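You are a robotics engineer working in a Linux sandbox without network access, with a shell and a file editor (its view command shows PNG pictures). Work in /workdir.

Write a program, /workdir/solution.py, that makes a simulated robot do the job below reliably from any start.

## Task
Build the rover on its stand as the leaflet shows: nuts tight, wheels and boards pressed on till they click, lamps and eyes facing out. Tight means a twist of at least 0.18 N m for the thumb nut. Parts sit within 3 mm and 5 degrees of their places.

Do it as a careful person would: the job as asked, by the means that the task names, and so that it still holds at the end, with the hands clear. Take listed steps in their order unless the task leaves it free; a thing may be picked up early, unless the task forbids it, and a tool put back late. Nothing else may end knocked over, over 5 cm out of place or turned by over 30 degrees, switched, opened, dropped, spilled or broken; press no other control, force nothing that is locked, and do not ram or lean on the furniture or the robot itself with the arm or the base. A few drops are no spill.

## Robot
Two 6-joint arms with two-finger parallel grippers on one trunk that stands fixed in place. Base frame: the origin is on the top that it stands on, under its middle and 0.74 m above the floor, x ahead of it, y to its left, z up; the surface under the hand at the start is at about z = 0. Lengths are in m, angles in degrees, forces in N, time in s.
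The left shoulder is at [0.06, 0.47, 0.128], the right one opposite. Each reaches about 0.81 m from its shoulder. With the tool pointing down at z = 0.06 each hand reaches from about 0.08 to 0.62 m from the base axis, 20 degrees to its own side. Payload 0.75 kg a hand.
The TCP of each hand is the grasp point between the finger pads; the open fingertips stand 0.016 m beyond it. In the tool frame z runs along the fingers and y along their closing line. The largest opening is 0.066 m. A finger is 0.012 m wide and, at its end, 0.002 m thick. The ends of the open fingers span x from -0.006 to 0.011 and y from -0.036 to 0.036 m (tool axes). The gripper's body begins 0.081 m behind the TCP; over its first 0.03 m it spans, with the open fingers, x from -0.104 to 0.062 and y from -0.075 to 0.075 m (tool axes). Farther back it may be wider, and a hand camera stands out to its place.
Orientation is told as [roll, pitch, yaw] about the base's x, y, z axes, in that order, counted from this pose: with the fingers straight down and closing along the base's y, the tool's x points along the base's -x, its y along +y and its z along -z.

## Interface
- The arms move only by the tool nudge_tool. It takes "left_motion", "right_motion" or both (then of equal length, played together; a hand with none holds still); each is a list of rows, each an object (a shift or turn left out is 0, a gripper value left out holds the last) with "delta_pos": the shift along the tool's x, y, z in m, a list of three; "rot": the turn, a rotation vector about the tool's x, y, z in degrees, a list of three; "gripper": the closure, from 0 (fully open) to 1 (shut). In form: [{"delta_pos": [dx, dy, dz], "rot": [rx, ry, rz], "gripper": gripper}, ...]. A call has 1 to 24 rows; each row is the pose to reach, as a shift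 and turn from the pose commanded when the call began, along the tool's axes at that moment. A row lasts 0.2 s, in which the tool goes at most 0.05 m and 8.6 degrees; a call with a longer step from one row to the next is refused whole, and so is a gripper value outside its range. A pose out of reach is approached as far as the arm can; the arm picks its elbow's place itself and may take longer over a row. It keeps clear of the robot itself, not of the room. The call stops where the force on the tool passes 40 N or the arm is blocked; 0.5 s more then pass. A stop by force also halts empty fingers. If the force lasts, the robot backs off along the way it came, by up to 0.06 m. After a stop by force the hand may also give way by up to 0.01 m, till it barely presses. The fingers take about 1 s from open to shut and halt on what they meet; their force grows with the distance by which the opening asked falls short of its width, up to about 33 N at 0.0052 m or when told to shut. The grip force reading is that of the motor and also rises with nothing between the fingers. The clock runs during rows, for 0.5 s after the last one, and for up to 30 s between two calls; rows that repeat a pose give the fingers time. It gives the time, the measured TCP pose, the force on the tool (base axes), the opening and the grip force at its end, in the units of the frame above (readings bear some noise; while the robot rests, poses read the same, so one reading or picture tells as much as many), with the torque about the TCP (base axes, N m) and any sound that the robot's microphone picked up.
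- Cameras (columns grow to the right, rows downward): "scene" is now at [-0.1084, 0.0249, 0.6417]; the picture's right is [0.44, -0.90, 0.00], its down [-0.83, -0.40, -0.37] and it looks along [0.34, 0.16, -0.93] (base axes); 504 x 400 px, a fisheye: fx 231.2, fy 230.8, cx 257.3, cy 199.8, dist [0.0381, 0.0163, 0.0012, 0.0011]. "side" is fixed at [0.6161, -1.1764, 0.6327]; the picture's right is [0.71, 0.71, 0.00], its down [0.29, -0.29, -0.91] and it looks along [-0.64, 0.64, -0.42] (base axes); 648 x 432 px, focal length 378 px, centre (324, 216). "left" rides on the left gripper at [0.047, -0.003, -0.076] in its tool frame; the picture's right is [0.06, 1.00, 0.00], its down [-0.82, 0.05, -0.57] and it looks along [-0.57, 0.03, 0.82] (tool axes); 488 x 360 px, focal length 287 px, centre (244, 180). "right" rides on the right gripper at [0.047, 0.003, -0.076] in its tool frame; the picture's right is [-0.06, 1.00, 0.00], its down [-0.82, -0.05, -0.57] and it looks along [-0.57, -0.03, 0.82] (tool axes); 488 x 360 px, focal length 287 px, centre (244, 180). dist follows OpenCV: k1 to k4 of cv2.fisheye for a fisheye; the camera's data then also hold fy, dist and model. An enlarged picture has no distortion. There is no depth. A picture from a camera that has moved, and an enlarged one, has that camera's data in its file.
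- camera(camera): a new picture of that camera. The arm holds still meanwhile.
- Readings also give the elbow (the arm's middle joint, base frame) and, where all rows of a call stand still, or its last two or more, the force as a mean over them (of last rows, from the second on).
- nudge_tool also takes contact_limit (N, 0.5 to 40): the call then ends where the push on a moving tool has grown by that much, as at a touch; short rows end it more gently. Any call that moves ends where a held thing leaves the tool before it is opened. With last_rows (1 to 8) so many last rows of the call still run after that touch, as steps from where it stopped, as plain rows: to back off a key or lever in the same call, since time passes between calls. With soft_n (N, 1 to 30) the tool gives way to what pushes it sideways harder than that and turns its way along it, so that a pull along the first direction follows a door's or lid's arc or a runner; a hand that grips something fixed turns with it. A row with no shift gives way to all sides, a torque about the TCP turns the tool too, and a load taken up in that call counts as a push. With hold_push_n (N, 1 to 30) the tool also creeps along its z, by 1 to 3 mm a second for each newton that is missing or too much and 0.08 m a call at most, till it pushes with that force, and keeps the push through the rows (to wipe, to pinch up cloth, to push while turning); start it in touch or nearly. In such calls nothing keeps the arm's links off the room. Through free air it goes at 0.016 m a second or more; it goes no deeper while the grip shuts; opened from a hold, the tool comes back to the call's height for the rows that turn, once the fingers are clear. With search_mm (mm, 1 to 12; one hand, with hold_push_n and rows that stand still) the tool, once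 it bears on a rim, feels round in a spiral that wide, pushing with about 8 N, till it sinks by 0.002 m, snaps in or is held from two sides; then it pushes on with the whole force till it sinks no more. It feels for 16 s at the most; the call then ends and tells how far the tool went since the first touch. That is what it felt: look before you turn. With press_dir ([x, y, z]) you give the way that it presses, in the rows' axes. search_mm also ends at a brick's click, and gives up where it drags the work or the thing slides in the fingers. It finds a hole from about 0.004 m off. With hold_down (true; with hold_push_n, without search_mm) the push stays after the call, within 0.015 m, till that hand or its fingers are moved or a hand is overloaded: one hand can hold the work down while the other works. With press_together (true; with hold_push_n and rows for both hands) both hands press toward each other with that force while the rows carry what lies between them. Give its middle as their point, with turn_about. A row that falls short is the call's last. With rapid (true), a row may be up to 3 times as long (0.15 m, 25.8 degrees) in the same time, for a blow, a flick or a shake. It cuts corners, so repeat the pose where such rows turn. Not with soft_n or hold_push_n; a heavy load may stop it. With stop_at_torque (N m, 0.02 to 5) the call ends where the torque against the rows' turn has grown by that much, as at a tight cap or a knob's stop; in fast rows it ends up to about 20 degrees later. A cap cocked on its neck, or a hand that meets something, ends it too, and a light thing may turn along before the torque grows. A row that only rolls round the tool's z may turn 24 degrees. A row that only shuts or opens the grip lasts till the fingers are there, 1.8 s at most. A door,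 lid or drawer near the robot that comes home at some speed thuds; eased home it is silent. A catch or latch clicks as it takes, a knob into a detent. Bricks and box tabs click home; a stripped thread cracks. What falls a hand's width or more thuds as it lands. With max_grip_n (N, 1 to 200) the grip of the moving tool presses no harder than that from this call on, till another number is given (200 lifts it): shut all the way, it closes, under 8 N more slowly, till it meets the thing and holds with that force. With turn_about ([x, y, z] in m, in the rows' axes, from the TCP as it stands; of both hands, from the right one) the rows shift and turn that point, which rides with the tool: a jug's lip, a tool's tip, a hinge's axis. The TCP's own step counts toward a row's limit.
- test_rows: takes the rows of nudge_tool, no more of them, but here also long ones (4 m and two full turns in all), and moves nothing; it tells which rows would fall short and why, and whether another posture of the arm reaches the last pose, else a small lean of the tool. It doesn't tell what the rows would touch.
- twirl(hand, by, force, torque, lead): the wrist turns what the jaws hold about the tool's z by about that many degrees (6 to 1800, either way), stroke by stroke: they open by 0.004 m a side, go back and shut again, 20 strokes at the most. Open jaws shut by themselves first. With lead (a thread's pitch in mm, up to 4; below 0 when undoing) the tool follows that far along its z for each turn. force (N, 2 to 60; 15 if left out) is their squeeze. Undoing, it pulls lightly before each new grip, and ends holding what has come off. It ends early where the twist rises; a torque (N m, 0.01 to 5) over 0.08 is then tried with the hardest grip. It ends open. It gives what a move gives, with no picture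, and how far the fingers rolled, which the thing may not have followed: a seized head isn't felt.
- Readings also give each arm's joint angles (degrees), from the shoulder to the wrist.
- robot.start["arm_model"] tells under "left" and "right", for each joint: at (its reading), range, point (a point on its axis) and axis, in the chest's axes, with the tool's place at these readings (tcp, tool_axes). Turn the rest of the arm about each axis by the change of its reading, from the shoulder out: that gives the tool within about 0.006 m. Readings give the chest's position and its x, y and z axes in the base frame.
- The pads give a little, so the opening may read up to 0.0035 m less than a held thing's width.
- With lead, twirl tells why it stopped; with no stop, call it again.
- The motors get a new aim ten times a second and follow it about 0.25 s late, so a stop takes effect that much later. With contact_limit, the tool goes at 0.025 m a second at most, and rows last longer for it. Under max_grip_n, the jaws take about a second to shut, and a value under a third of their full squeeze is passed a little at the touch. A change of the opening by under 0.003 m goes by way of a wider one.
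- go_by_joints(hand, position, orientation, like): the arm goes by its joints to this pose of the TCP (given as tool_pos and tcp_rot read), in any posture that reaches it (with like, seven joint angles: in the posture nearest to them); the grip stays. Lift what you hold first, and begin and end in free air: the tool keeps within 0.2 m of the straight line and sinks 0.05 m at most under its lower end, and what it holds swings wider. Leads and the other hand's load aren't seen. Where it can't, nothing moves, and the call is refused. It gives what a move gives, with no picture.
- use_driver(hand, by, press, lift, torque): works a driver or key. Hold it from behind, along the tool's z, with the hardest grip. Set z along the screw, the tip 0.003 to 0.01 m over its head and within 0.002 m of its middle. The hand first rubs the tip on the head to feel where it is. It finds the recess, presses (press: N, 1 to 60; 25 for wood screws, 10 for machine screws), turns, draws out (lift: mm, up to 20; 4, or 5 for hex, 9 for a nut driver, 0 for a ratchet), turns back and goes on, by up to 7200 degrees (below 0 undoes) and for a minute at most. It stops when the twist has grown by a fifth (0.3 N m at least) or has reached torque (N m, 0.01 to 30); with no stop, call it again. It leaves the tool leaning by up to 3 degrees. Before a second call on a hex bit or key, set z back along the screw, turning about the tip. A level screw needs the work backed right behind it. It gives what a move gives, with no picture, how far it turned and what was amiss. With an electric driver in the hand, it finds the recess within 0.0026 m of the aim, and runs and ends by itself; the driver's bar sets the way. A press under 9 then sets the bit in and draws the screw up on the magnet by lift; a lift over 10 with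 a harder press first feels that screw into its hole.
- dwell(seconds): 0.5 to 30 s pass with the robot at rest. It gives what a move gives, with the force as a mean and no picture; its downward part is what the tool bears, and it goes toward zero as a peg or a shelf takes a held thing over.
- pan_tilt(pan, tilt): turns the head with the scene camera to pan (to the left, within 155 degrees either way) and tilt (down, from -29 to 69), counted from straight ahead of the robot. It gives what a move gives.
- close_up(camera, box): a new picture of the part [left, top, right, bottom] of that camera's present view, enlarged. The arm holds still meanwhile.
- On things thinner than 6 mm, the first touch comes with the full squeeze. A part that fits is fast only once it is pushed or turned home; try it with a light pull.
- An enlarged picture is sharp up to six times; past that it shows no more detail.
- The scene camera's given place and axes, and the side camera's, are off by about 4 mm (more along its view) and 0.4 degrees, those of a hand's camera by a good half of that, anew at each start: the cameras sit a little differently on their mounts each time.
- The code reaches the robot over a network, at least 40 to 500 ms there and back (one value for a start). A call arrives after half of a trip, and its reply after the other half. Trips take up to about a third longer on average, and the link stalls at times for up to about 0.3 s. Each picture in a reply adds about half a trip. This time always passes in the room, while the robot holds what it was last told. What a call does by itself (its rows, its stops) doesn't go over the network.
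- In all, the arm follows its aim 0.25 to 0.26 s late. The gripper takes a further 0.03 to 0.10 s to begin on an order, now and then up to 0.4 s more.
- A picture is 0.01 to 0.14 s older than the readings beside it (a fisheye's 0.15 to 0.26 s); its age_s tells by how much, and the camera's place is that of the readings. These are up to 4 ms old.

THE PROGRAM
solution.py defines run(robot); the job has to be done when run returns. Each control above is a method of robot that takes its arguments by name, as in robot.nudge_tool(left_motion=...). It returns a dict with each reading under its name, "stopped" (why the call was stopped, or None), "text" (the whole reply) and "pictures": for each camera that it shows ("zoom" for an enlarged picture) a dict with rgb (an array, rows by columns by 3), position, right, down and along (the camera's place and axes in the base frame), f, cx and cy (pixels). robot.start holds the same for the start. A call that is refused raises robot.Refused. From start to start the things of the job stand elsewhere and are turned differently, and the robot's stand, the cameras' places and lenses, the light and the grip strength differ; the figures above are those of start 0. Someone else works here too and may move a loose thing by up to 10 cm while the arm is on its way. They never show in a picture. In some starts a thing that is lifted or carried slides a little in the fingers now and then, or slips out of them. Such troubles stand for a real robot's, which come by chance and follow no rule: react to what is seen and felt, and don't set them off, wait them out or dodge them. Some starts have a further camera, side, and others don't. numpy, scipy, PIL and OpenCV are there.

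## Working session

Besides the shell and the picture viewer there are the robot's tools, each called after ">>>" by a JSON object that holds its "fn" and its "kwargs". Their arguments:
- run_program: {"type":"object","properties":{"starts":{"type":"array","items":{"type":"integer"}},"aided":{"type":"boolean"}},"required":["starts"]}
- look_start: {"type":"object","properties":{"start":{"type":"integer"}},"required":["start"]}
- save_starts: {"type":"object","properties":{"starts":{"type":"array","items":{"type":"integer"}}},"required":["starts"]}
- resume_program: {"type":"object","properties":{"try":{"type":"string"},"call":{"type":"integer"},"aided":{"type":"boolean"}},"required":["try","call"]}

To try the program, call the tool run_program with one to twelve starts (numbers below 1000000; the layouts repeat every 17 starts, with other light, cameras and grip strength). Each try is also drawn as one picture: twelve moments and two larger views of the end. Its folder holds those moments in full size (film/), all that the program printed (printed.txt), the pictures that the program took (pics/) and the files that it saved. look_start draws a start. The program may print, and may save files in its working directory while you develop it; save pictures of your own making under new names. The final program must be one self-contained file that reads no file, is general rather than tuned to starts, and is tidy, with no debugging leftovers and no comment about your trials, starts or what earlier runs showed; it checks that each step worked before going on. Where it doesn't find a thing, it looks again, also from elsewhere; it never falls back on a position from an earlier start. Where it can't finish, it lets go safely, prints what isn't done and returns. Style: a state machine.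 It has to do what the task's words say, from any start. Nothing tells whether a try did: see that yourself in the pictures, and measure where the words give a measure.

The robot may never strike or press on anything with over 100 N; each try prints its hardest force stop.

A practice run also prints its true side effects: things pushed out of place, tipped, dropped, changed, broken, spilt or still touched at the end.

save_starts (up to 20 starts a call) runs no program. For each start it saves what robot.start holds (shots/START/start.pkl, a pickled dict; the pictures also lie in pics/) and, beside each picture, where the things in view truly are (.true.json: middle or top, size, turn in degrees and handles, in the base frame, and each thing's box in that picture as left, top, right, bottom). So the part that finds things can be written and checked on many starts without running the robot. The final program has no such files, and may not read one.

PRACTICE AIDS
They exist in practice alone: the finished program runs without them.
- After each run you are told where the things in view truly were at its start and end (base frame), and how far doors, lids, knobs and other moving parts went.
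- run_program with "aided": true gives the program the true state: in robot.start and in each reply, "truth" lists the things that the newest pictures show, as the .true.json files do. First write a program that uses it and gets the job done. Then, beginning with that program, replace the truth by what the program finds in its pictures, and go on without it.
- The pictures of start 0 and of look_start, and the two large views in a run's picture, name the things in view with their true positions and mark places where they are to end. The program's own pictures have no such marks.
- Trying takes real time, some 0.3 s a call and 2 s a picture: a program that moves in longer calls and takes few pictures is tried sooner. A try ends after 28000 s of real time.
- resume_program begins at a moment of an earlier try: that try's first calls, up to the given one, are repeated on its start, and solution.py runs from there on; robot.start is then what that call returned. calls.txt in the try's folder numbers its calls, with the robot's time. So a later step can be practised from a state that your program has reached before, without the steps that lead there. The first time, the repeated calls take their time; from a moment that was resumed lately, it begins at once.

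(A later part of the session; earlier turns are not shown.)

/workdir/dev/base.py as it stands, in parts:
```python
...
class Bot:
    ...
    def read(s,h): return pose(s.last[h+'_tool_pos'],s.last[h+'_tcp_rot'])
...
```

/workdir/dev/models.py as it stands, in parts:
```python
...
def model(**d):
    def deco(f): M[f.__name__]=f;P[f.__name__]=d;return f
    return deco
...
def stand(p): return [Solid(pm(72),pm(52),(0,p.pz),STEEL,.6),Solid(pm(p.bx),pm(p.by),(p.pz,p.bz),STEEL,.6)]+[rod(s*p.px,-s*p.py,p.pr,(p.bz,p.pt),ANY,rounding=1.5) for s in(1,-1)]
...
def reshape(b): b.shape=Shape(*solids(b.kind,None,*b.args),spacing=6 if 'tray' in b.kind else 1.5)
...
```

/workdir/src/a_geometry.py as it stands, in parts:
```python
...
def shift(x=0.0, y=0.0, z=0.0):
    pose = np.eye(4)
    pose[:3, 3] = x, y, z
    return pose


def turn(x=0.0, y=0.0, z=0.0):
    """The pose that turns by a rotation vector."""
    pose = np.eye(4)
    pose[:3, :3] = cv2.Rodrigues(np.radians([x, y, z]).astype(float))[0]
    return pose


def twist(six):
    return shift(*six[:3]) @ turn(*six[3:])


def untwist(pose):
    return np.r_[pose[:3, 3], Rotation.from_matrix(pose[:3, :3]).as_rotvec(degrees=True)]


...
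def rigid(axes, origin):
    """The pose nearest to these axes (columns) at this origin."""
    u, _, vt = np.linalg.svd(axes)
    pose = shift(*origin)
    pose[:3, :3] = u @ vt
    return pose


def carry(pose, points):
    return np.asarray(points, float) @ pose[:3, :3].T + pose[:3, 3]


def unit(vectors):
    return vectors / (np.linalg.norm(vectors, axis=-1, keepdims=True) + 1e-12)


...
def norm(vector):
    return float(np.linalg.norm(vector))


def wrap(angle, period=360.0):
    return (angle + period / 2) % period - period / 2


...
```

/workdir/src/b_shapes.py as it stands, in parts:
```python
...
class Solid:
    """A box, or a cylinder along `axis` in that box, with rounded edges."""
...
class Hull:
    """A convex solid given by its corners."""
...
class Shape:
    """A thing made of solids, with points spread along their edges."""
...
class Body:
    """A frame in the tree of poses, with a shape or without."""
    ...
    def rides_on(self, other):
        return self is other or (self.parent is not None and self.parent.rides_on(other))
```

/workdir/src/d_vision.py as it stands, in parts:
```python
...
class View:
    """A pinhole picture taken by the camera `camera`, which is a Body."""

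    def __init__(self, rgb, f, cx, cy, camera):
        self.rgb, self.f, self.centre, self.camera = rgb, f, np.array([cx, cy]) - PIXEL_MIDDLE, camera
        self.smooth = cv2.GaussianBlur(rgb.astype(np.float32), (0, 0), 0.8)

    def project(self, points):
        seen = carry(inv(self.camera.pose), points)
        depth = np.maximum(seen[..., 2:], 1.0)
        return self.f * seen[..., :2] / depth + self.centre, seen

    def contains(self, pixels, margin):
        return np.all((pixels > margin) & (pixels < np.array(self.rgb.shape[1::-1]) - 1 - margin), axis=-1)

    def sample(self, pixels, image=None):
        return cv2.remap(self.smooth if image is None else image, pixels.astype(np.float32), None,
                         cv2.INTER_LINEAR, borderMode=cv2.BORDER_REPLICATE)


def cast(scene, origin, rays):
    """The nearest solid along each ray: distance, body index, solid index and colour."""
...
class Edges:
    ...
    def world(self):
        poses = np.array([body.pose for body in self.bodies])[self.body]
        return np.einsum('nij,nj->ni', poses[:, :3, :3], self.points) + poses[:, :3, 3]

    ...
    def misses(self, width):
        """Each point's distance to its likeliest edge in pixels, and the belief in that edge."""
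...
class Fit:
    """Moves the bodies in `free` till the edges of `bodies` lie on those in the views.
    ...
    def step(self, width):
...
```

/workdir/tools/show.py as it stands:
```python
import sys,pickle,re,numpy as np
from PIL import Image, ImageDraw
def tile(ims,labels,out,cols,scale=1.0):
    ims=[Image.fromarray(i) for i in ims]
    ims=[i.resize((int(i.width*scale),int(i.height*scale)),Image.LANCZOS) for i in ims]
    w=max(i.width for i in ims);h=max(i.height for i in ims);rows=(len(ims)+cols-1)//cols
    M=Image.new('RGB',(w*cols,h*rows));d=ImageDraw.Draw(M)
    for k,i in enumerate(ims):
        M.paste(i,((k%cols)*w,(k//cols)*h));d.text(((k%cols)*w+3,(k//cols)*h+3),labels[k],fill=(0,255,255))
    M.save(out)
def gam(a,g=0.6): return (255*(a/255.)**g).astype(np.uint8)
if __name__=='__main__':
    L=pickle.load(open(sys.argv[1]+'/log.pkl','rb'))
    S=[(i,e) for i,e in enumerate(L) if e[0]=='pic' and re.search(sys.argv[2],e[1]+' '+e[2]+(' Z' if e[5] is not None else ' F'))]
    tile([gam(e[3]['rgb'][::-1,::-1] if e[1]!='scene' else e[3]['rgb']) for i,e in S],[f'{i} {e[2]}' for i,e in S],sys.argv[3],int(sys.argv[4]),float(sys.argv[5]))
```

View /workdir/tmp/a.png

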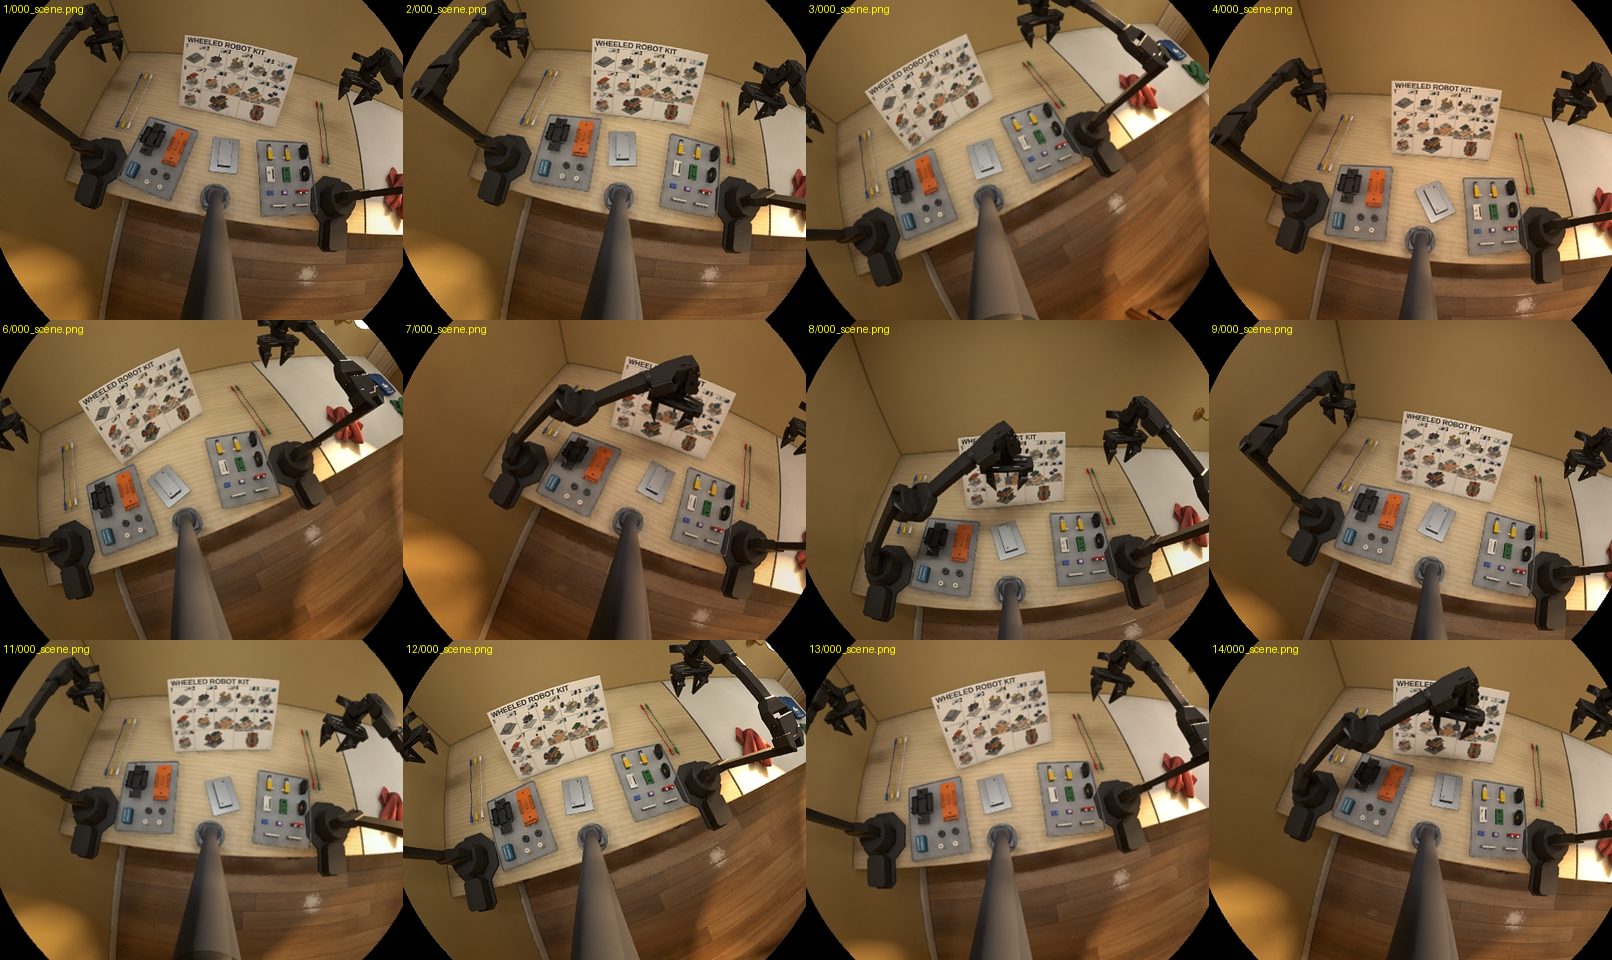

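```bash
cd /workdir; cat > src/c_kit.py <<'E'


# ---------------------------------------------------------------- the kit
# A part's frame lies in the middle of its underside; x points to the rover's rear.

BLACK, GREY, STEEL, WOOD = (35, 32, 30), (125, 118, 110), (140, 134, 128), (190, 160, 115)
ORANGE, YELLOW, WHITE, GREEN = (180, 80, 30), (190, 145, 20), (190, 175, 155), (35, 85, 40)
BLUE, PURPLE, TEAL, RED, ANY = (45, 70, 140), (90, 45, 115), (45, 95, 115), (160, 35, 28), (np.nan,) * 3
TRAY_FLOOR = 4.0


def span(half, middle=0.0):
    return middle - half, middle + half


def rod(x, y, radius, z, colour, **more):
    return Solid(span(radius, x), span(radius, y), z, colour, axis=2, **more)


def axle(x, z, radius, y, colour, **more):
    return Solid(span(radius, x), y, span(radius, z), colour, axis=1, **more)


def hole(x, y, radius, z):
    return rod(x, y, radius, (z - 0.05, z + 0.02), ANY, weight=0.5)


def finger_shape(side):
    def level(z, inner, near, far, outer, outer_near, outer_far):
        return [(x, side * y, z) for x, y in ((near, inner), (far, inner), (outer_near, outer), (outer_far, outer))]

    waist = level(48, 3.8, -22.3, 20.2, 21.2, -15, 14)
    return Shape(Hull(level(0, 0, -5, 5, 1.5, -5, 5) + waist, BLACK),
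                 Hull(waist + level(63, 5, -30, 24, 25, -29, 20) + level(75, 6, -33, 24, 25, -32, 20), BLACK, 0),
                 spacing=1.0)


def stand_shape():
    return Shape(Solid(span(72), span(52), (0, 7.6), STEEL, 0.6), Solid(span(52), span(24), (7.6, 30), STEEL, 0.9),
                 *(rod(42 * s, -13 * s, 3, (30, 38.6), ANY, rounding=1.5) for s in (1, -1)))


def chassis_shape():
    solids = [Solid((-68, 74), span(24), (0, 3), BLACK, 0.3), Solid((-26.7, 44.5), span(43), (0, 3), BLACK, 0.3)]
    for s in (1, -1):
        outer, inner, across = span(0.05, 42.9 * s), span(0.05, 18.2 * s), (18.2 * s, 43 * s)
        low = (((-24.6, 42.3), outer, 10.3), ((-24.6, 42.3), inner, 10.3), ((-26.7, -24.6), across, 12.3),
               ((42.3, 44.5), across, 12.3), (span(0.05, 31.4 * s), span(17), 8))
        tall = (((-23, -16), outer), ((-8, -0.8), outer), ((-23, -0.8), inner))
        solids += [Solid(x, y, (3, z), BLACK, weight=0.5) for x, y, z in low]
        solids += [Solid(x, y, (10.3, 18.2), BLACK, weight=0.5) for x, y in tall]
        solids += [rod(54 * s, 0, 2.85, (3, 51), ANY, rounding=1.5), hole(42 * s, -13 * s, 3.6, 3)]
    return Shape(*solids)


def deck_shape():
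    solids = [Solid((-83, 70), span(30), (0, 3), ORANGE, 0.4), Solid(span(20), span(3), (3, 8.8), ORANGE, 0.8, 0.3)]
    walls = [(span(0.05, x), span(24.6), 9.7) for x in (-82.6, -69.1)]
    for s in (1, -1):
        walls += [(span(28.2), span(0.05, y * s), 7.6) for y in (18.9, 29.9)]
        walls += [(span(0.05, x), (18.9 * s, 29.9 * s), 7.6) for x in span(28.2)]
        walls.append(((-82.6, -69.1), span(0.05, 24.6 * s), 9.7))
        solids.append(hole(54 * s, 0, 3.5, 3))
    return Shape(*solids, *(Solid(x, y, (3, z), ORANGE, weight=0.4) for x, y, z in walls))


def motor_shape(side):
    return Shape(Solid((-31.9, 5), span(9.15), (0, 22), YELLOW, 1.5),
                 axle(-21, 11.2, 2.6, (9.15 * side, 21.1 * side), WHITE, rounding=0.8),
                 Solid((5, 11.8), span(8.2), span(10.8, 11.2), WHITE, 1.5, 0.5),
                 Solid((11.8, 27), span(8), span(10, 11.2), ANY, 4, 0),
                 Solid((27, 31.6), span(6.9), span(9.2, 11.2), BLACK, 2, 0.5), spacing=1.5)


def wheel_shape():
    """The wheel's frame lies in its middle; the hub points along y."""
    return Shape(axle(0, 0, 29.8, span(4.6), BLACK, rounding=1), axle(0, 0, 5.6, (4.6, 13.2), BLACK),
                 axle(0, 0, 2.8, (13.15, 13.22), ANY, weight=0.5), axle(0, 0, 7, (-4.8, -4.6), YELLOW), spacing=1.5)


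def computer_shape():
    vents = [Solid(span(0.6, x), (0, 10.9), (10.95, 11.02), BLACK, weight=0.3) for x in range(-18, 19, 4)]
    return Shape(Solid(span(29.8), span(14.8), (0, 11), WHITE, 1.2), Solid(span(20), (-11.2, -6.9), (11, 15.3), BLACK, 1),
                 *vents, spacing=1.5)


def green_board_shape():
    return Shape(Solid(span(30), span(15), (7.8, 9.8), GREEN, 0.3),
                 Solid(span(28.9), (9.35, 14.8), (0, 7.8), BLACK), Solid(span(28.9), (-14.8, -3.9), (0, 7.8), BLACK),
                 Solid(span(1.65, -18), span(7), (9.8, 14.7), BLACK, 1),
                 Solid(span(2.45, 18), span(5), (9.8, 14.7), BLACK, 1),
                 Solid(span(3.5), span(3.5, 4), (9.8, 10.8), BLACK, weight=0.5),
                 Solid(span(3), span(2, -8), (9.8, 10.8), BLACK, weight=0.5), spacing=1.5)


def small_board_shape(colour, chip):
    return Shape(Solid(span(8), span(10.95), (9, 11), colour, 0.3), Solid(span(7.85), span(10.85), (0, 9), BLACK),
                 chip, spacing=1.0)


def light_bar_shape():
    """The lamps face along -x."""
    lamps = [Solid((-3.6, -3), span(2.45, y), span(2.45, 10.9), WHITE, weight=0.5) for y in (-18, -6, 6, 18)]
    return Shape(Solid(span(3), span(25.8), (0, 17), WHITE, 1), Solid((-3.05, -2.5), span(24), (6.9, 15), BLACK),
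                 *lamps, spacing=1.5)


def range_finder_shape():
    """The eyes face along -x."""
    eyes = [Solid((-11, -4), span(7.4, y), span(7.4, 17.7), ANY, axis=0, weight=0.5) for y in (-12, 12)]
    return Shape(Solid(span(4), span(21.9), (0, 26.9), RED, 1), *eyes, spacing=1.5)


def tray_shape(x, y, holders=()):
    rims = [Solid((x[0] + 10, x[1] - 10), side, (0, 12), GREY, 1, 0.3) for side in ((y[0], y[0] + 3), (y[1] - 3, y[1]))]
    rims += [Solid(side, (y[0] + 10, y[1] - 10), (0, 12), GREY, 1, 0.3) for side in ((x[0], x[0] + 3), (x[1] - 3, x[1]))]
    return Shape(Solid(x, y, (0, TRAY_FLOOR), GREY, weight=0), *rims,
                 *(Solid(hx, hy, (TRAY_FLOOR, top), GREY) for hx, hy, top in holders), spacing=4.0)


BATTERY = Shape(Solid(span(28.7), span(16.8), (0, 29.8), TEAL, 2))
SPACER = Shape(rod(0, 0, 7.95, (0, 33.9), WHITE), hole(0, 0, 3.35, 33.9), spacing=1.0)
NUT = Shape(rod(0, 0, 13, (0, 13.4), BLACK), hole(0, 0, 3.2, 13.4), spacing=1.0)
BLUE_BOARD = small_board_shape(BLUE, Solid(span(2.9), span(2.9), (11, 12), BLACK, weight=0.5))
PURPLE_BOARD = small_board_shape(PURPLE, Solid(span(4.7), span(5.8), (11, 13.3), ANY, 0.3))

# How the kit is packed: each tray's shape, and its parts with their shapes and places.
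PACKING = {
    'frame tray': (tray_shape((-198.1, 96.2), (-157.3, 67.1)), {
        'chassis': (chassis_shape(), shift(-3, 0, 21.7)),
        'deck': (deck_shape(), shift(5, -103, 13.7)),
        'battery': (BATTERY, shift(-143, 17, 4)),
        'front nut': (NUT, shift(-119, -61, 4)),
        'rear nut': (NUT, shift(-119, -113, 4)),
        'front spacer': (SPACER, shift(-167, -61, 4)),
        'rear spacer': (SPACER, shift(-167, -113, 4))}),
    'electronics tray': (tray_shape((-152.5, 142.2), (-165.2, 40.4), (
        (span(22, 87.1), span(7, -145.2), 12), (span(22, -2.7), span(7, -136.3), 12),
        (span(4.2, -118), span(27.6, -24), 8.8), (span(4.2, -118), span(27.6, -114), 8.8),
        (span(5.6, -66.8), span(23.2, -124), 10.1))), {
        'right motor': (motor_shape(-1), shift(88, -3.5, 4)),
        'left motor': (motor_shape(1), shift(88, -77.5, 4)),
        'right wheel': (wheel_shape(), shift(87.1, -145.2, 34)),
        'left wheel': (wheel_shape(), shift(-2.7, -136.3, 34) @ turn(z=180)),
        'computer': (computer_shape(), shift(0, 0, 4)),
        'green board': (green_board_shape(), shift(0, -67, 4)),
        'blue board': (BLUE_BOARD, shift(-70, 4, 4)),
        'purple board': (PURPLE_BOARD, shift(-70, -52, 4)),
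        'right light bar': (light_bar_shape(), shift(-118, -114, 4)),
        'left light bar': (light_bar_shape(), shift(-118, -24, 4)),
        'range finder': (range_finder_shape(), shift(-66.8, -124, 4))}),
}
E
cat > src/e_arm.py <<'E'


# ---------------------------------------------------------------- the arms
# A hand's frame lies between the fingertips: y along the closing line, z up the fingers,
# x away from the hand's camera.

TCP_TO_HAND = shift(z=16) @ turn(y=180)


def tcp_pose(reply, side):
    axes = Rotation.from_euler('xyz', reply[side + '_tcp_rot'], degrees=True).as_matrix()
    return rigid(axes, np.multiply(reply[side + '_tool_pos'], 1e3)) @ turn(y=180)


def camera_pose(picture):
    return rigid(np.transpose([picture['right'], picture['down'], picture['along']]),
                 np.multiply(picture['position'], 1e3))


class Chain:
    """The kinematics of an arm's six joints."""

    JOINTS = [0, 1, 3, 4, 5, 6]
    LINK_KG = np.array([0, 0.8, 0.32, 0.41, 0.12, 0.65])

    def __init__(self, model, chest):
        self.at, self.limits = (np.array(model[key])[self.JOINTS] for key in ('at', 'range'))
        self.points = (np.array(model['point'])[self.JOINTS] + chest) * 1e3
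        self.axes = unit(np.array(model['axis'])[self.JOINTS])
        self.hand = rigid(np.transpose(model['tool_axes']), np.add(model['tcp'], chest) * 1e3) @ TCP_TO_HAND

    def links(self, joints):
        """The hand's pose, and a point on each joint's axis with that axis."""
        pose, points, axes = np.eye(4), [], []
        for point, axis, angle in zip(self.points, self.axes, joints - self.at):
            points.append(carry(pose, point))
            axes.append(pose[:3, :3] @ axis)
            swing = turn(*axis * angle)
            swing[:3, 3] = point - swing[:3, :3] @ point
            pose = pose @ swing
        return pose @ self.hand, np.array(points), np.array(axes)

    def forward(self, joints):
        return self.links(joints)[0]

    def jacobian(self, joints):
        """The hand's pose, and its motion along and about its own axes for a degree of each joint."""
        pose, points, axes = self.links(joints)
        rotation = pose[:3, :3]
        return pose, np.hstack([np.radians(np.cross(axes, pose[:3, 3] - points)) @ rotation, axes @ rotation]).T

    def inverse(self, goal, joints):
        for _ in range(25):
            pose, jacobian = self.jacobian(joints)
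            miss = untwist(inv(pose) @ goal)
            if np.abs(miss).max() < 2e-3:
                break
            change = np.linalg.solve(jacobian.T @ jacobian + 1e-4 * np.eye(6), jacobian.T @ miss)
            joints = joints + change / max(1, np.abs(change).max() / 25)
        return joints

    def loads(self, joints):
        """The torque of the arm's weight about each joint, in N m."""
        _, points, axes = self.links(joints)
        middles = (points + np.vstack([points[1:], points[-1:]])) / 2
        levers = np.array([self.LINK_KG[j:] @ (middles[j:] - points[j]) for j in range(6)])
        return dot(np.cross(levers, [0, 0, -9.81e-3]), axes)


class Calibration:
    """A Kalman filter for where a hand truly is: it learns each joint's offset and sag, the
    shoulder's place, and a rest that holds only near the present posture."""

    OFFSET, SAG, SHOULDER, REST = slice(0, 6), slice(6, 12), slice(12, 15), slice(15, 21)
    REST_DOUBT = np.array([1, 1, 1, 0.2, 0.2, 0.25])
    PLAY = np.array([0.15, 0.15, 0.15, 0.05, 0.05, 0.05])

    def __init__(self, chain, joints):
        self.chain, self.joints, self.state = chain, joints, np.zeros(21)
        self.state[self.SAG] = 0, 0.1, 0.3, 0, 0, 0
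        self.covariance = np.diag(np.r_[[2.5] * 6, 0.01, 0.2, 0.3, 1, 1, 0.01, 6, 6, 3, self.REST_DOUBT] ** 2)

    def bend(self, joints):
        return self.state[self.OFFSET] + self.state[self.SAG] * self.chain.loads(joints)

    def pose(self, joints):
        return (shift(*self.state[self.SHOULDER]) @ self.chain.forward(joints + self.bend(joints))
                @ twist(self.state[self.REST]))

    def inverse(self, pose, joints):
        goal = shift(*-self.state[self.SHOULDER]) @ pose @ inv(twist(self.state[self.REST]))
        bent = self.chain.inverse(goal, joints + self.bend(joints))
        return bent - self.bend(bent - self.bend(bent))

    def slopes(self, joints):
        pose, jacobian = self.chain.jacobian(joints + self.bend(joints))
        return np.hstack([jacobian, jacobian * self.chain.loads(joints),
                          np.vstack([pose[:3, :3].T, np.zeros((3, 3))]), np.eye(6)])

    def moved(self, joints):
        kept = np.ones(21)
        kept[self.REST] = np.exp(-norm((joints - self.joints) * [1, 1, 1, 0.5, 0.5, 0.3]) / 25)
        self.state, self.joints = self.state * kept, joints
        self.covariance = self.covariance * np.outer(kept, kept)
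        self.covariance[self.REST, self.REST] += np.diag(self.REST_DOUBT ** 2 * (1 - kept[self.REST] ** 2))

    def doubt(self):
        slopes = self.slopes(self.joints)
        return np.sqrt(np.diag(slopes @ self.covariance @ slopes.T))

    def learn(self, seen, covariance):
        before = self.state
        for _ in range(3):
            slopes = self.slopes(self.joints)
            miss = untwist(inv(self.pose(self.joints)) @ seen) + slopes @ (self.state - before)
            gain = self.covariance @ slopes.T @ np.linalg.inv(
                slopes @ self.covariance @ slopes.T + covariance + np.diag(self.PLAY ** 2))
            self.state = before + gain @ miss
        self.covariance = (np.eye(21) - gain @ slopes) @ self.covariance


class Arm:
    """Moves a hand to true poses, leading each joint by what its friction holds back."""

    OPEN = 66.0
    STIFFNESS = np.radians([43, 265, 227, 78, 37, 10.4])  # N m for a degree

    def __init__(self, robot, side):
        self.robot, self.side, start = robot, side, robot.start
        self.chain = Chain(start['arm_model'][side], start['chest position'])
        self.joints = np.array(start[side + '_joint angles'])[Chain.JOINTS]
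        self.calibration = Calibration(self.chain, self.joints)
        self.hand = Body(side + ' hand')
        mount = inv(tcp_pose(start, side) @ TCP_TO_HAND) @ camera_pose(start['pictures'][side])
        self.camera = Body(side, self.hand, mount)
        self.fingers = [Body('finger', self.hand, shape=finger_shape(s)) for s in (1, -1)]
        self.friction = np.array([0.1, 0.75, 0.4, 0.25, 0.25, 0.1])
        self.bias = np.zeros(6)
        self.holds = None
        self.note(start)
        self.aim = self.joints

    def note(self, reply):
        """Take in the readings of a reply."""
        self.reply = reply
        seed = np.array(reply[self.side + '_joint angles'])[Chain.JOINTS]
        self.joints = self.chain.inverse(tcp_pose(reply, self.side) @ TCP_TO_HAND, seed)
        self.calibration.moved(self.joints)
        self.hand.pose = self.calibration.pose(self.joints)
        self.opening = reply[self.side + '_gripper_width'] * 1e3
        for finger, s in zip(self.fingers, (1, -1)):
            finger.local = shift(y=s * self.opening / 2)

    def reset_aim(self):
        """Give the motors a known aim at the present pose."""
        tcp = self.chain.forward(self.joints) @ inv(TCP_TO_HAND) @ turn(y=180)
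        self.aim = self.joints
        self.note(self.robot.go_by_joints(
            hand=self.side, position=(tcp[:3, 3] / 1e3).tolist(),
            orientation=Rotation.from_matrix(tcp[:3, :3]).as_euler('xyz', degrees=True).tolist(),
            like=list(self.reply[self.side + '_joint angles'])))

    def posture(self, pose, seed=None):
        joints = self.calibration.inverse(pose, self.joints if seed is None else seed)
        return np.r_[joints[:5], wrap(joints[5])]

    def line(self, goal, step, start=None):
        """Postures along a straight line, `step` mm or half as many degrees apart."""
        joints = self.joints if start is None else start
        first = self.calibration.pose(joints)
        way = untwist(inv(first) @ goal)
        postures = []
        for share in eased(max(norm(way[:3]), 2 * norm(way[3:])), step):
            joints = self.calibration.inverse(first @ twist(way * share), joints)
            postures.append(joints)
        return postures

    def play(self, postures, opening=None, push=None, **options):
        """Go through postures. `push` is a force to build up on the way, in the base's axes."""
        aims, before, lead = [], self.joints, np.clip(self.aim - self.joints - self.bias, -self.friction, self.friction)
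        for count, joints in enumerate(postures, 1):
            extra = 0 if push is None else self.give(joints, push) * count / len(postures)
            change = joints + extra - before
            lead = np.clip(lead + change * 12, -self.friction, self.friction)
            before = joints + extra
            aims.append(before + self.bias + lead)
        while aims:
            aims = aims[self.send(aims[:24], opening, options):]

    def give(self, joints, force):
        pose, jacobian = self.chain.jacobian(joints)
        return np.degrees(jacobian[:3].T @ (force @ pose[:3, :3])) / 1e3 / self.STIFFNESS

    def send(self, aims, opening, options):
        back = TCP_TO_HAND @ inv(self.chain.forward(self.aim))
        steps = [untwist(back @ self.chain.forward(aim) @ inv(TCP_TO_HAND)) for aim in aims]
        rows = [{'delta_pos': (step[:3] / 1e3).tolist(), 'rot': step[3:].tolist()} for step in steps]
        if opening is not None:
            rows[0]['gripper'] = float(np.clip(1 - opening / self.OPEN, 0, 1))
        self.note(self.robot.nudge_tool(**{self.side + '_motion': rows}, **options))
        self.aim = aims[-1]
        if 'commanded pose is now the measured' in self.reply['text']:
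            self.aim = self.joints
        return len(rows)

    def move(self, goal, step=14.0, opening=None, **options):
        self.play(self.line(goal, step), opening, **options)


def eased(length, step):
    """Shares of a way that is gone in steps of at most `step`, with shorter ones at both ends."""
    for count in range(1, 400):
        steps = np.minimum(step, np.minimum(3.0 * 2.5 ** np.arange(count), 1.0 * 2.2 ** np.arange(count)[::-1]))
        if steps.sum() >= length:
            break
    return np.cumsum(steps) / steps.sum()
E
cat > src/f_bench.py <<'E'


# ---------------------------------------------------------------- the bench

FLAT = np.array([1, 1, 0, 0, 0, 1.0])  # the ways in which a resting thing can move


def fisheye_pixel(picture, point):
    x, y, z = carry(inv(camera_pose(picture)), point)
    angle = np.arctan2(np.hypot(x, y), z)
    radius = angle * (1 + picture['dist'] @ angle ** np.array([2, 4, 6, 8])) / np.hypot(x, y)
    return np.array([picture['cx'] + picture['f'] * radius * x, picture['cy'] + picture['fy'] * radius * y])


def grid(x, y, z, pitch):
    xs, ys = np.meshgrid(np.arange(x[0], x[1], pitch), np.arange(y[0], y[1], pitch), indexing='ij')
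    return np.stack([xs, ys, np.full_like(xs, z)], axis=-1)


class Bench:
    """What stands where, as the cameras tell it."""

    AREA = (-140.0, 420.0), (-520.0, 520.0)

    def __init__(self, robot, arms):
        self.robot, self.arms = robot, arms
        self.table = Body('table', shape=Shape(Solid((-100, 600), (-600, 600), (-20, 0), WOOD, weight=0)))
        self.head = Body('scene')
        self.stand = Body('stand', shape=stand_shape())
        self.trays, self.parts = [], {}
        for name, (shape, parts) in PACKING.items():
            self.trays.append(Body(name, shape=shape))
            self.parts.update({key: Body(key, self.trays[-1], place, form) for key, (form, place) in parts.items()})
        self.things = [self.stand, *self.trays, *self.parts.values()]

    def group(self, base):
        return [thing for thing in self.things if thing.rides_on(base)]

    def overview(self):
        """Enlarged pictures from the head that cover the bench."""
        wide = self.robot.camera(camera='scene')['pictures']['scene']
        views = []
        for y in (270, 0, -270):
            middle = fisheye_pixel(wide, (120, y, 0))
            box = [int(v) for v in (*(middle - 66), *(middle + 66))]
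            picture = self.robot.close_up(camera='scene', box=box)['pictures']['zoom']
            views.append(View(picture, Body('zoom', self.head, inv(camera_pose(wide)) @ camera_pose(picture))))
        return views, camera_pose(wide)

    def plan(self, views, height, pitch):
        """The bench as a map of the plane at `height`."""
        points = grid(*self.AREA, height, pitch)
        image, best = np.zeros(points.shape, np.float32) + WOOD, np.full(points.shape[:2], np.inf)
        for view in views:
            pixels = view.project(points)[0]
            off_centre = np.abs(pixels - view.centre).max(-1)
            better = view.contains(pixels, 0) & (off_centre < best)
            blurred = cv2.GaussianBlur(view.smooth, (0, 0), 0.4 * pitch)
            image[better], best[better] = view.sample(pixels, blurred)[better], off_centre[better]
        return image.astype(np.float32)

    def portrait(self, base, height, pitch):
        """How `base` and what rides on it would look on that map: colours, mask and corner."""
        group, eye = self.group(base), self.head.pose[:3, 3]
        corners = np.vstack([carry(body.pose, body.shape.box()) for body in group])
        lo, hi = corners.min(0) - 4 * pitch, corners.max(0) + 4 * pitch
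        points = grid((lo[0], hi[0]), (lo[1], hi[1]), height, pitch)
        _, which, _, colour = cast(group, eye, unit(points.reshape(-1, 3) - eye))
        covered = (which >= 0).reshape(points.shape[:2])
        colour = np.where(covered[..., None], np.nan_to_num(colour, nan=120).reshape(points.shape), WOOD)
        mask = cv2.dilate(covered.astype(np.uint8), np.ones((7, 7), np.uint8))
        return cv2.GaussianBlur(colour.astype(np.float32), (0, 0), 0.7), mask, lo[:2]

    def sweep(self, base, image, headings, height, pitch):
        """Set `base` to the place and heading at which it looks most like the map."""
        first, best = base.pose, (-np.inf, base.pose)
        for angle in headings:
            base.pose = shift(*first[:3, 3]) @ turn(z=angle) @ shift(*-first[:3, 3]) @ first
            colour, mask, corner = self.portrait(base, height, pitch)
            score = np.nan_to_num(cv2.matchTemplate(tints(image), tints(colour), cv2.TM_CCOEFF_NORMED, mask=mask),
                                  posinf=0)
            at = np.array(np.unravel_index(score.argmax(), score.shape)) * pitch + np.array(self.AREA)[:, 0]
            if score.max() > best[0]:
                best = score.max(), shift(*(at - corner)) @ base.pose
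        base.pose = best[1]
        return best[0]

    def blank(self, image, base, height, pitch):
        """Paint a thing that is already found out of the map."""
        points = carry(inv(base.pose), grid(*self.AREA, height, pitch))
        inside = np.all((points[..., :2] > base.shape.lo[:2] - 5) & (points[..., :2] < base.shape.hi[:2] + 5), axis=-1)
        ring = cv2.dilate(inside.astype(np.uint8), np.ones((9, 9), np.uint8)).astype(bool) & ~inside
        image[inside] = np.median(image[ring], axis=0)

    def survey(self):
        """Find both trays and the stand. Tells whether all three are sure."""
        views, self.head.pose = self.overview()
        image = self.plan(views, 8, 4.0)
        for base, half_turn in zip([*self.trays, self.stand], (180, 180, 90)):
            base.pose = shift(*np.mean(self.AREA, axis=1))
            self.sweep(base, image, np.arange(-half_turn, half_turn, 9), 8, 4.0)
            self.sweep(base, image, np.arange(-6, 7, 2), 8, 4.0)
            self.blank(image, base, 8, 4.0)
            Fit(views, self.group(base), [self.table, *self.group(base)], {base: FLAT * 5}, (8, 4))
        free = {self.head: [4, 4, 6, 0.4, 0.4, 0.4], **{base: FLAT * 50 for base in [*self.trays, self.stand]}}
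        fit = Fit(views, self.things, [self.table, *self.things], free, (5, 3))
        return fit


def tints(image):
    """Brightness and two colour differences, which count for more."""
    return image @ np.array([[0.33, 1, 0.75], [0.33, -1, 0.75], [0.33, 0, -1.5]], np.float32)
E
python3 - <<'E'
s=open('/workdir/src/d_vision.py').read()
s=s.replace('''    def __init__(self, rgb, f, cx, cy, camera):
        self.rgb, self.f, self.centre, self.camera = rgb, f, np.array([cx, cy]) - PIXEL_MIDDLE, camera
        self.smooth = cv2.GaussianBlur(rgb.astype(np.float32), (0, 0), 0.8)''','''    def __init__(self, picture, camera):
        self.rgb, self.f, self.camera = picture['rgb'], picture['f'], camera
        self.centre = np.array([picture['cx'], picture['cy']]) - 0.5
        self.smooth = cv2.GaussianBlur(self.rgb.astype(np.float32), (0, 0), 0.8)''')
open('/workdir/src/d_vision.py','w').write(s)
E
mkdir -p old; cp -r dev old/; cat > dev/lib.py <<'E'
import os,glob
os.environ.setdefault('OPENBLAS_NUM_THREADS','1')
for _f in sorted(glob.glob('/workdir/src/*.py')):
    exec(compile(open(_f).read(),_f,'exec'))
import pickle,sys,time
sys.path.insert(0,'/workdir/tools')
from show import tile,gam
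cv2.setNumThreads(1)
np.set_printoptions(precision=2,suppress=True,linewidth=200)
def overlay(e,k=2,flip=False):
    im=cv2.resize(gam(e.view.rgb),None,fx=k,fy=k,interpolation=cv2.INTER_CUBIC)
    px=e.view.project(e.world())[0];bel=e.misses(2.)[1] if hasattr(e,'found') else np.ones(len(e))
    for p,b,c in zip(px,bel,e.clear):
        cv2.circle(im,tuple((((p+.5)*k-.5)*16).astype(int).tolist()),int(10+6*k),((0,255,0) if c else (0,200,255)) if b>.35 else (255,0,255),-1,cv2.LINE_AA,4)
    return np.ascontiguousarray(im[::-1,::-1]) if flip else im
class Rec:
    """robot wrapper that logs every call"""
    def __init__(s,robot): s.r=robot;s.start=robot.start;s.Refused=robot.Refused;s.log=[('start',{},robot.start,None)];s.tag=None
    def __getattr__(s,n):
        if n.startswith('__'): raise AttributeError(n)
        def f(**k):
            r=getattr(s.r,n)(**k);s.log.append((n,k,r,s.tag));return r
        return f
    def save(s): pickle.dump(s.log,open('log.pkl','wb'))
E
cat > solution.py <<'E'
import sys; sys.path.insert(0,'/workdir/dev')
from lib import *
def run(robot):
    R=Rec(robot);out=[];t0=time.time()
    try:
        arms=[Arm(R,s) for s in('left','right')];B=Bench(R,arms)
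        R.pan_tilt(pan=0,tilt=68);B.overview()
        rng=np.random.default_rng(0)
        for a,s in zip(arms,(1,-1)):
            a.reset_aim()
            a.move(shift(150,s*200,120),15);R.tag='open';R.camera(camera=a.side)
            a.play([a.joints]*5,opening=24);R.tag='narrow';R.camera(camera=a.side)
            T=shift(170,s*0,130);a.move(T,15,opening=66);R.tag='stand';R.camera(camera=a.side)
            def go(tag,G,step):
                q0=a.joints;ps=a.line(G,step);a.play(ps);out.append((a.side,tag,q0,ps[-1],a.aim,a.joints,untwist(inv(G)@a.hand.pose),a.reply))
            for i in range(3):
                go('up',T@shift(z=25),5);go('down',T@shift(z=6),5);go('slow',T,1);go('up3',T@shift(z=3),1)
            for i in range(12): go('fine',T@shift(*rng.uniform(-1.5,1.5,3)),1)
            for i in range(4): go('same',T,1)
            q=a.joints
            for i in range(14):
                q0=a.joints;a.send([q+rng.uniform(-1,1,6)*a.friction*.8]*3,None,{});out.append((a.side,'hold',q0,q,a.aim,a.joints,None,a.reply))
            a.move(shift(250,s*330,200),15)
        R.tag='end';B.overview()
    finally:
        R.save();pickle.dump(out,open('out.pkl','wb'));print('real',time.time()-t0,'sim',arms[1].reply['clock'])
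E
```

```text
(no output)
```

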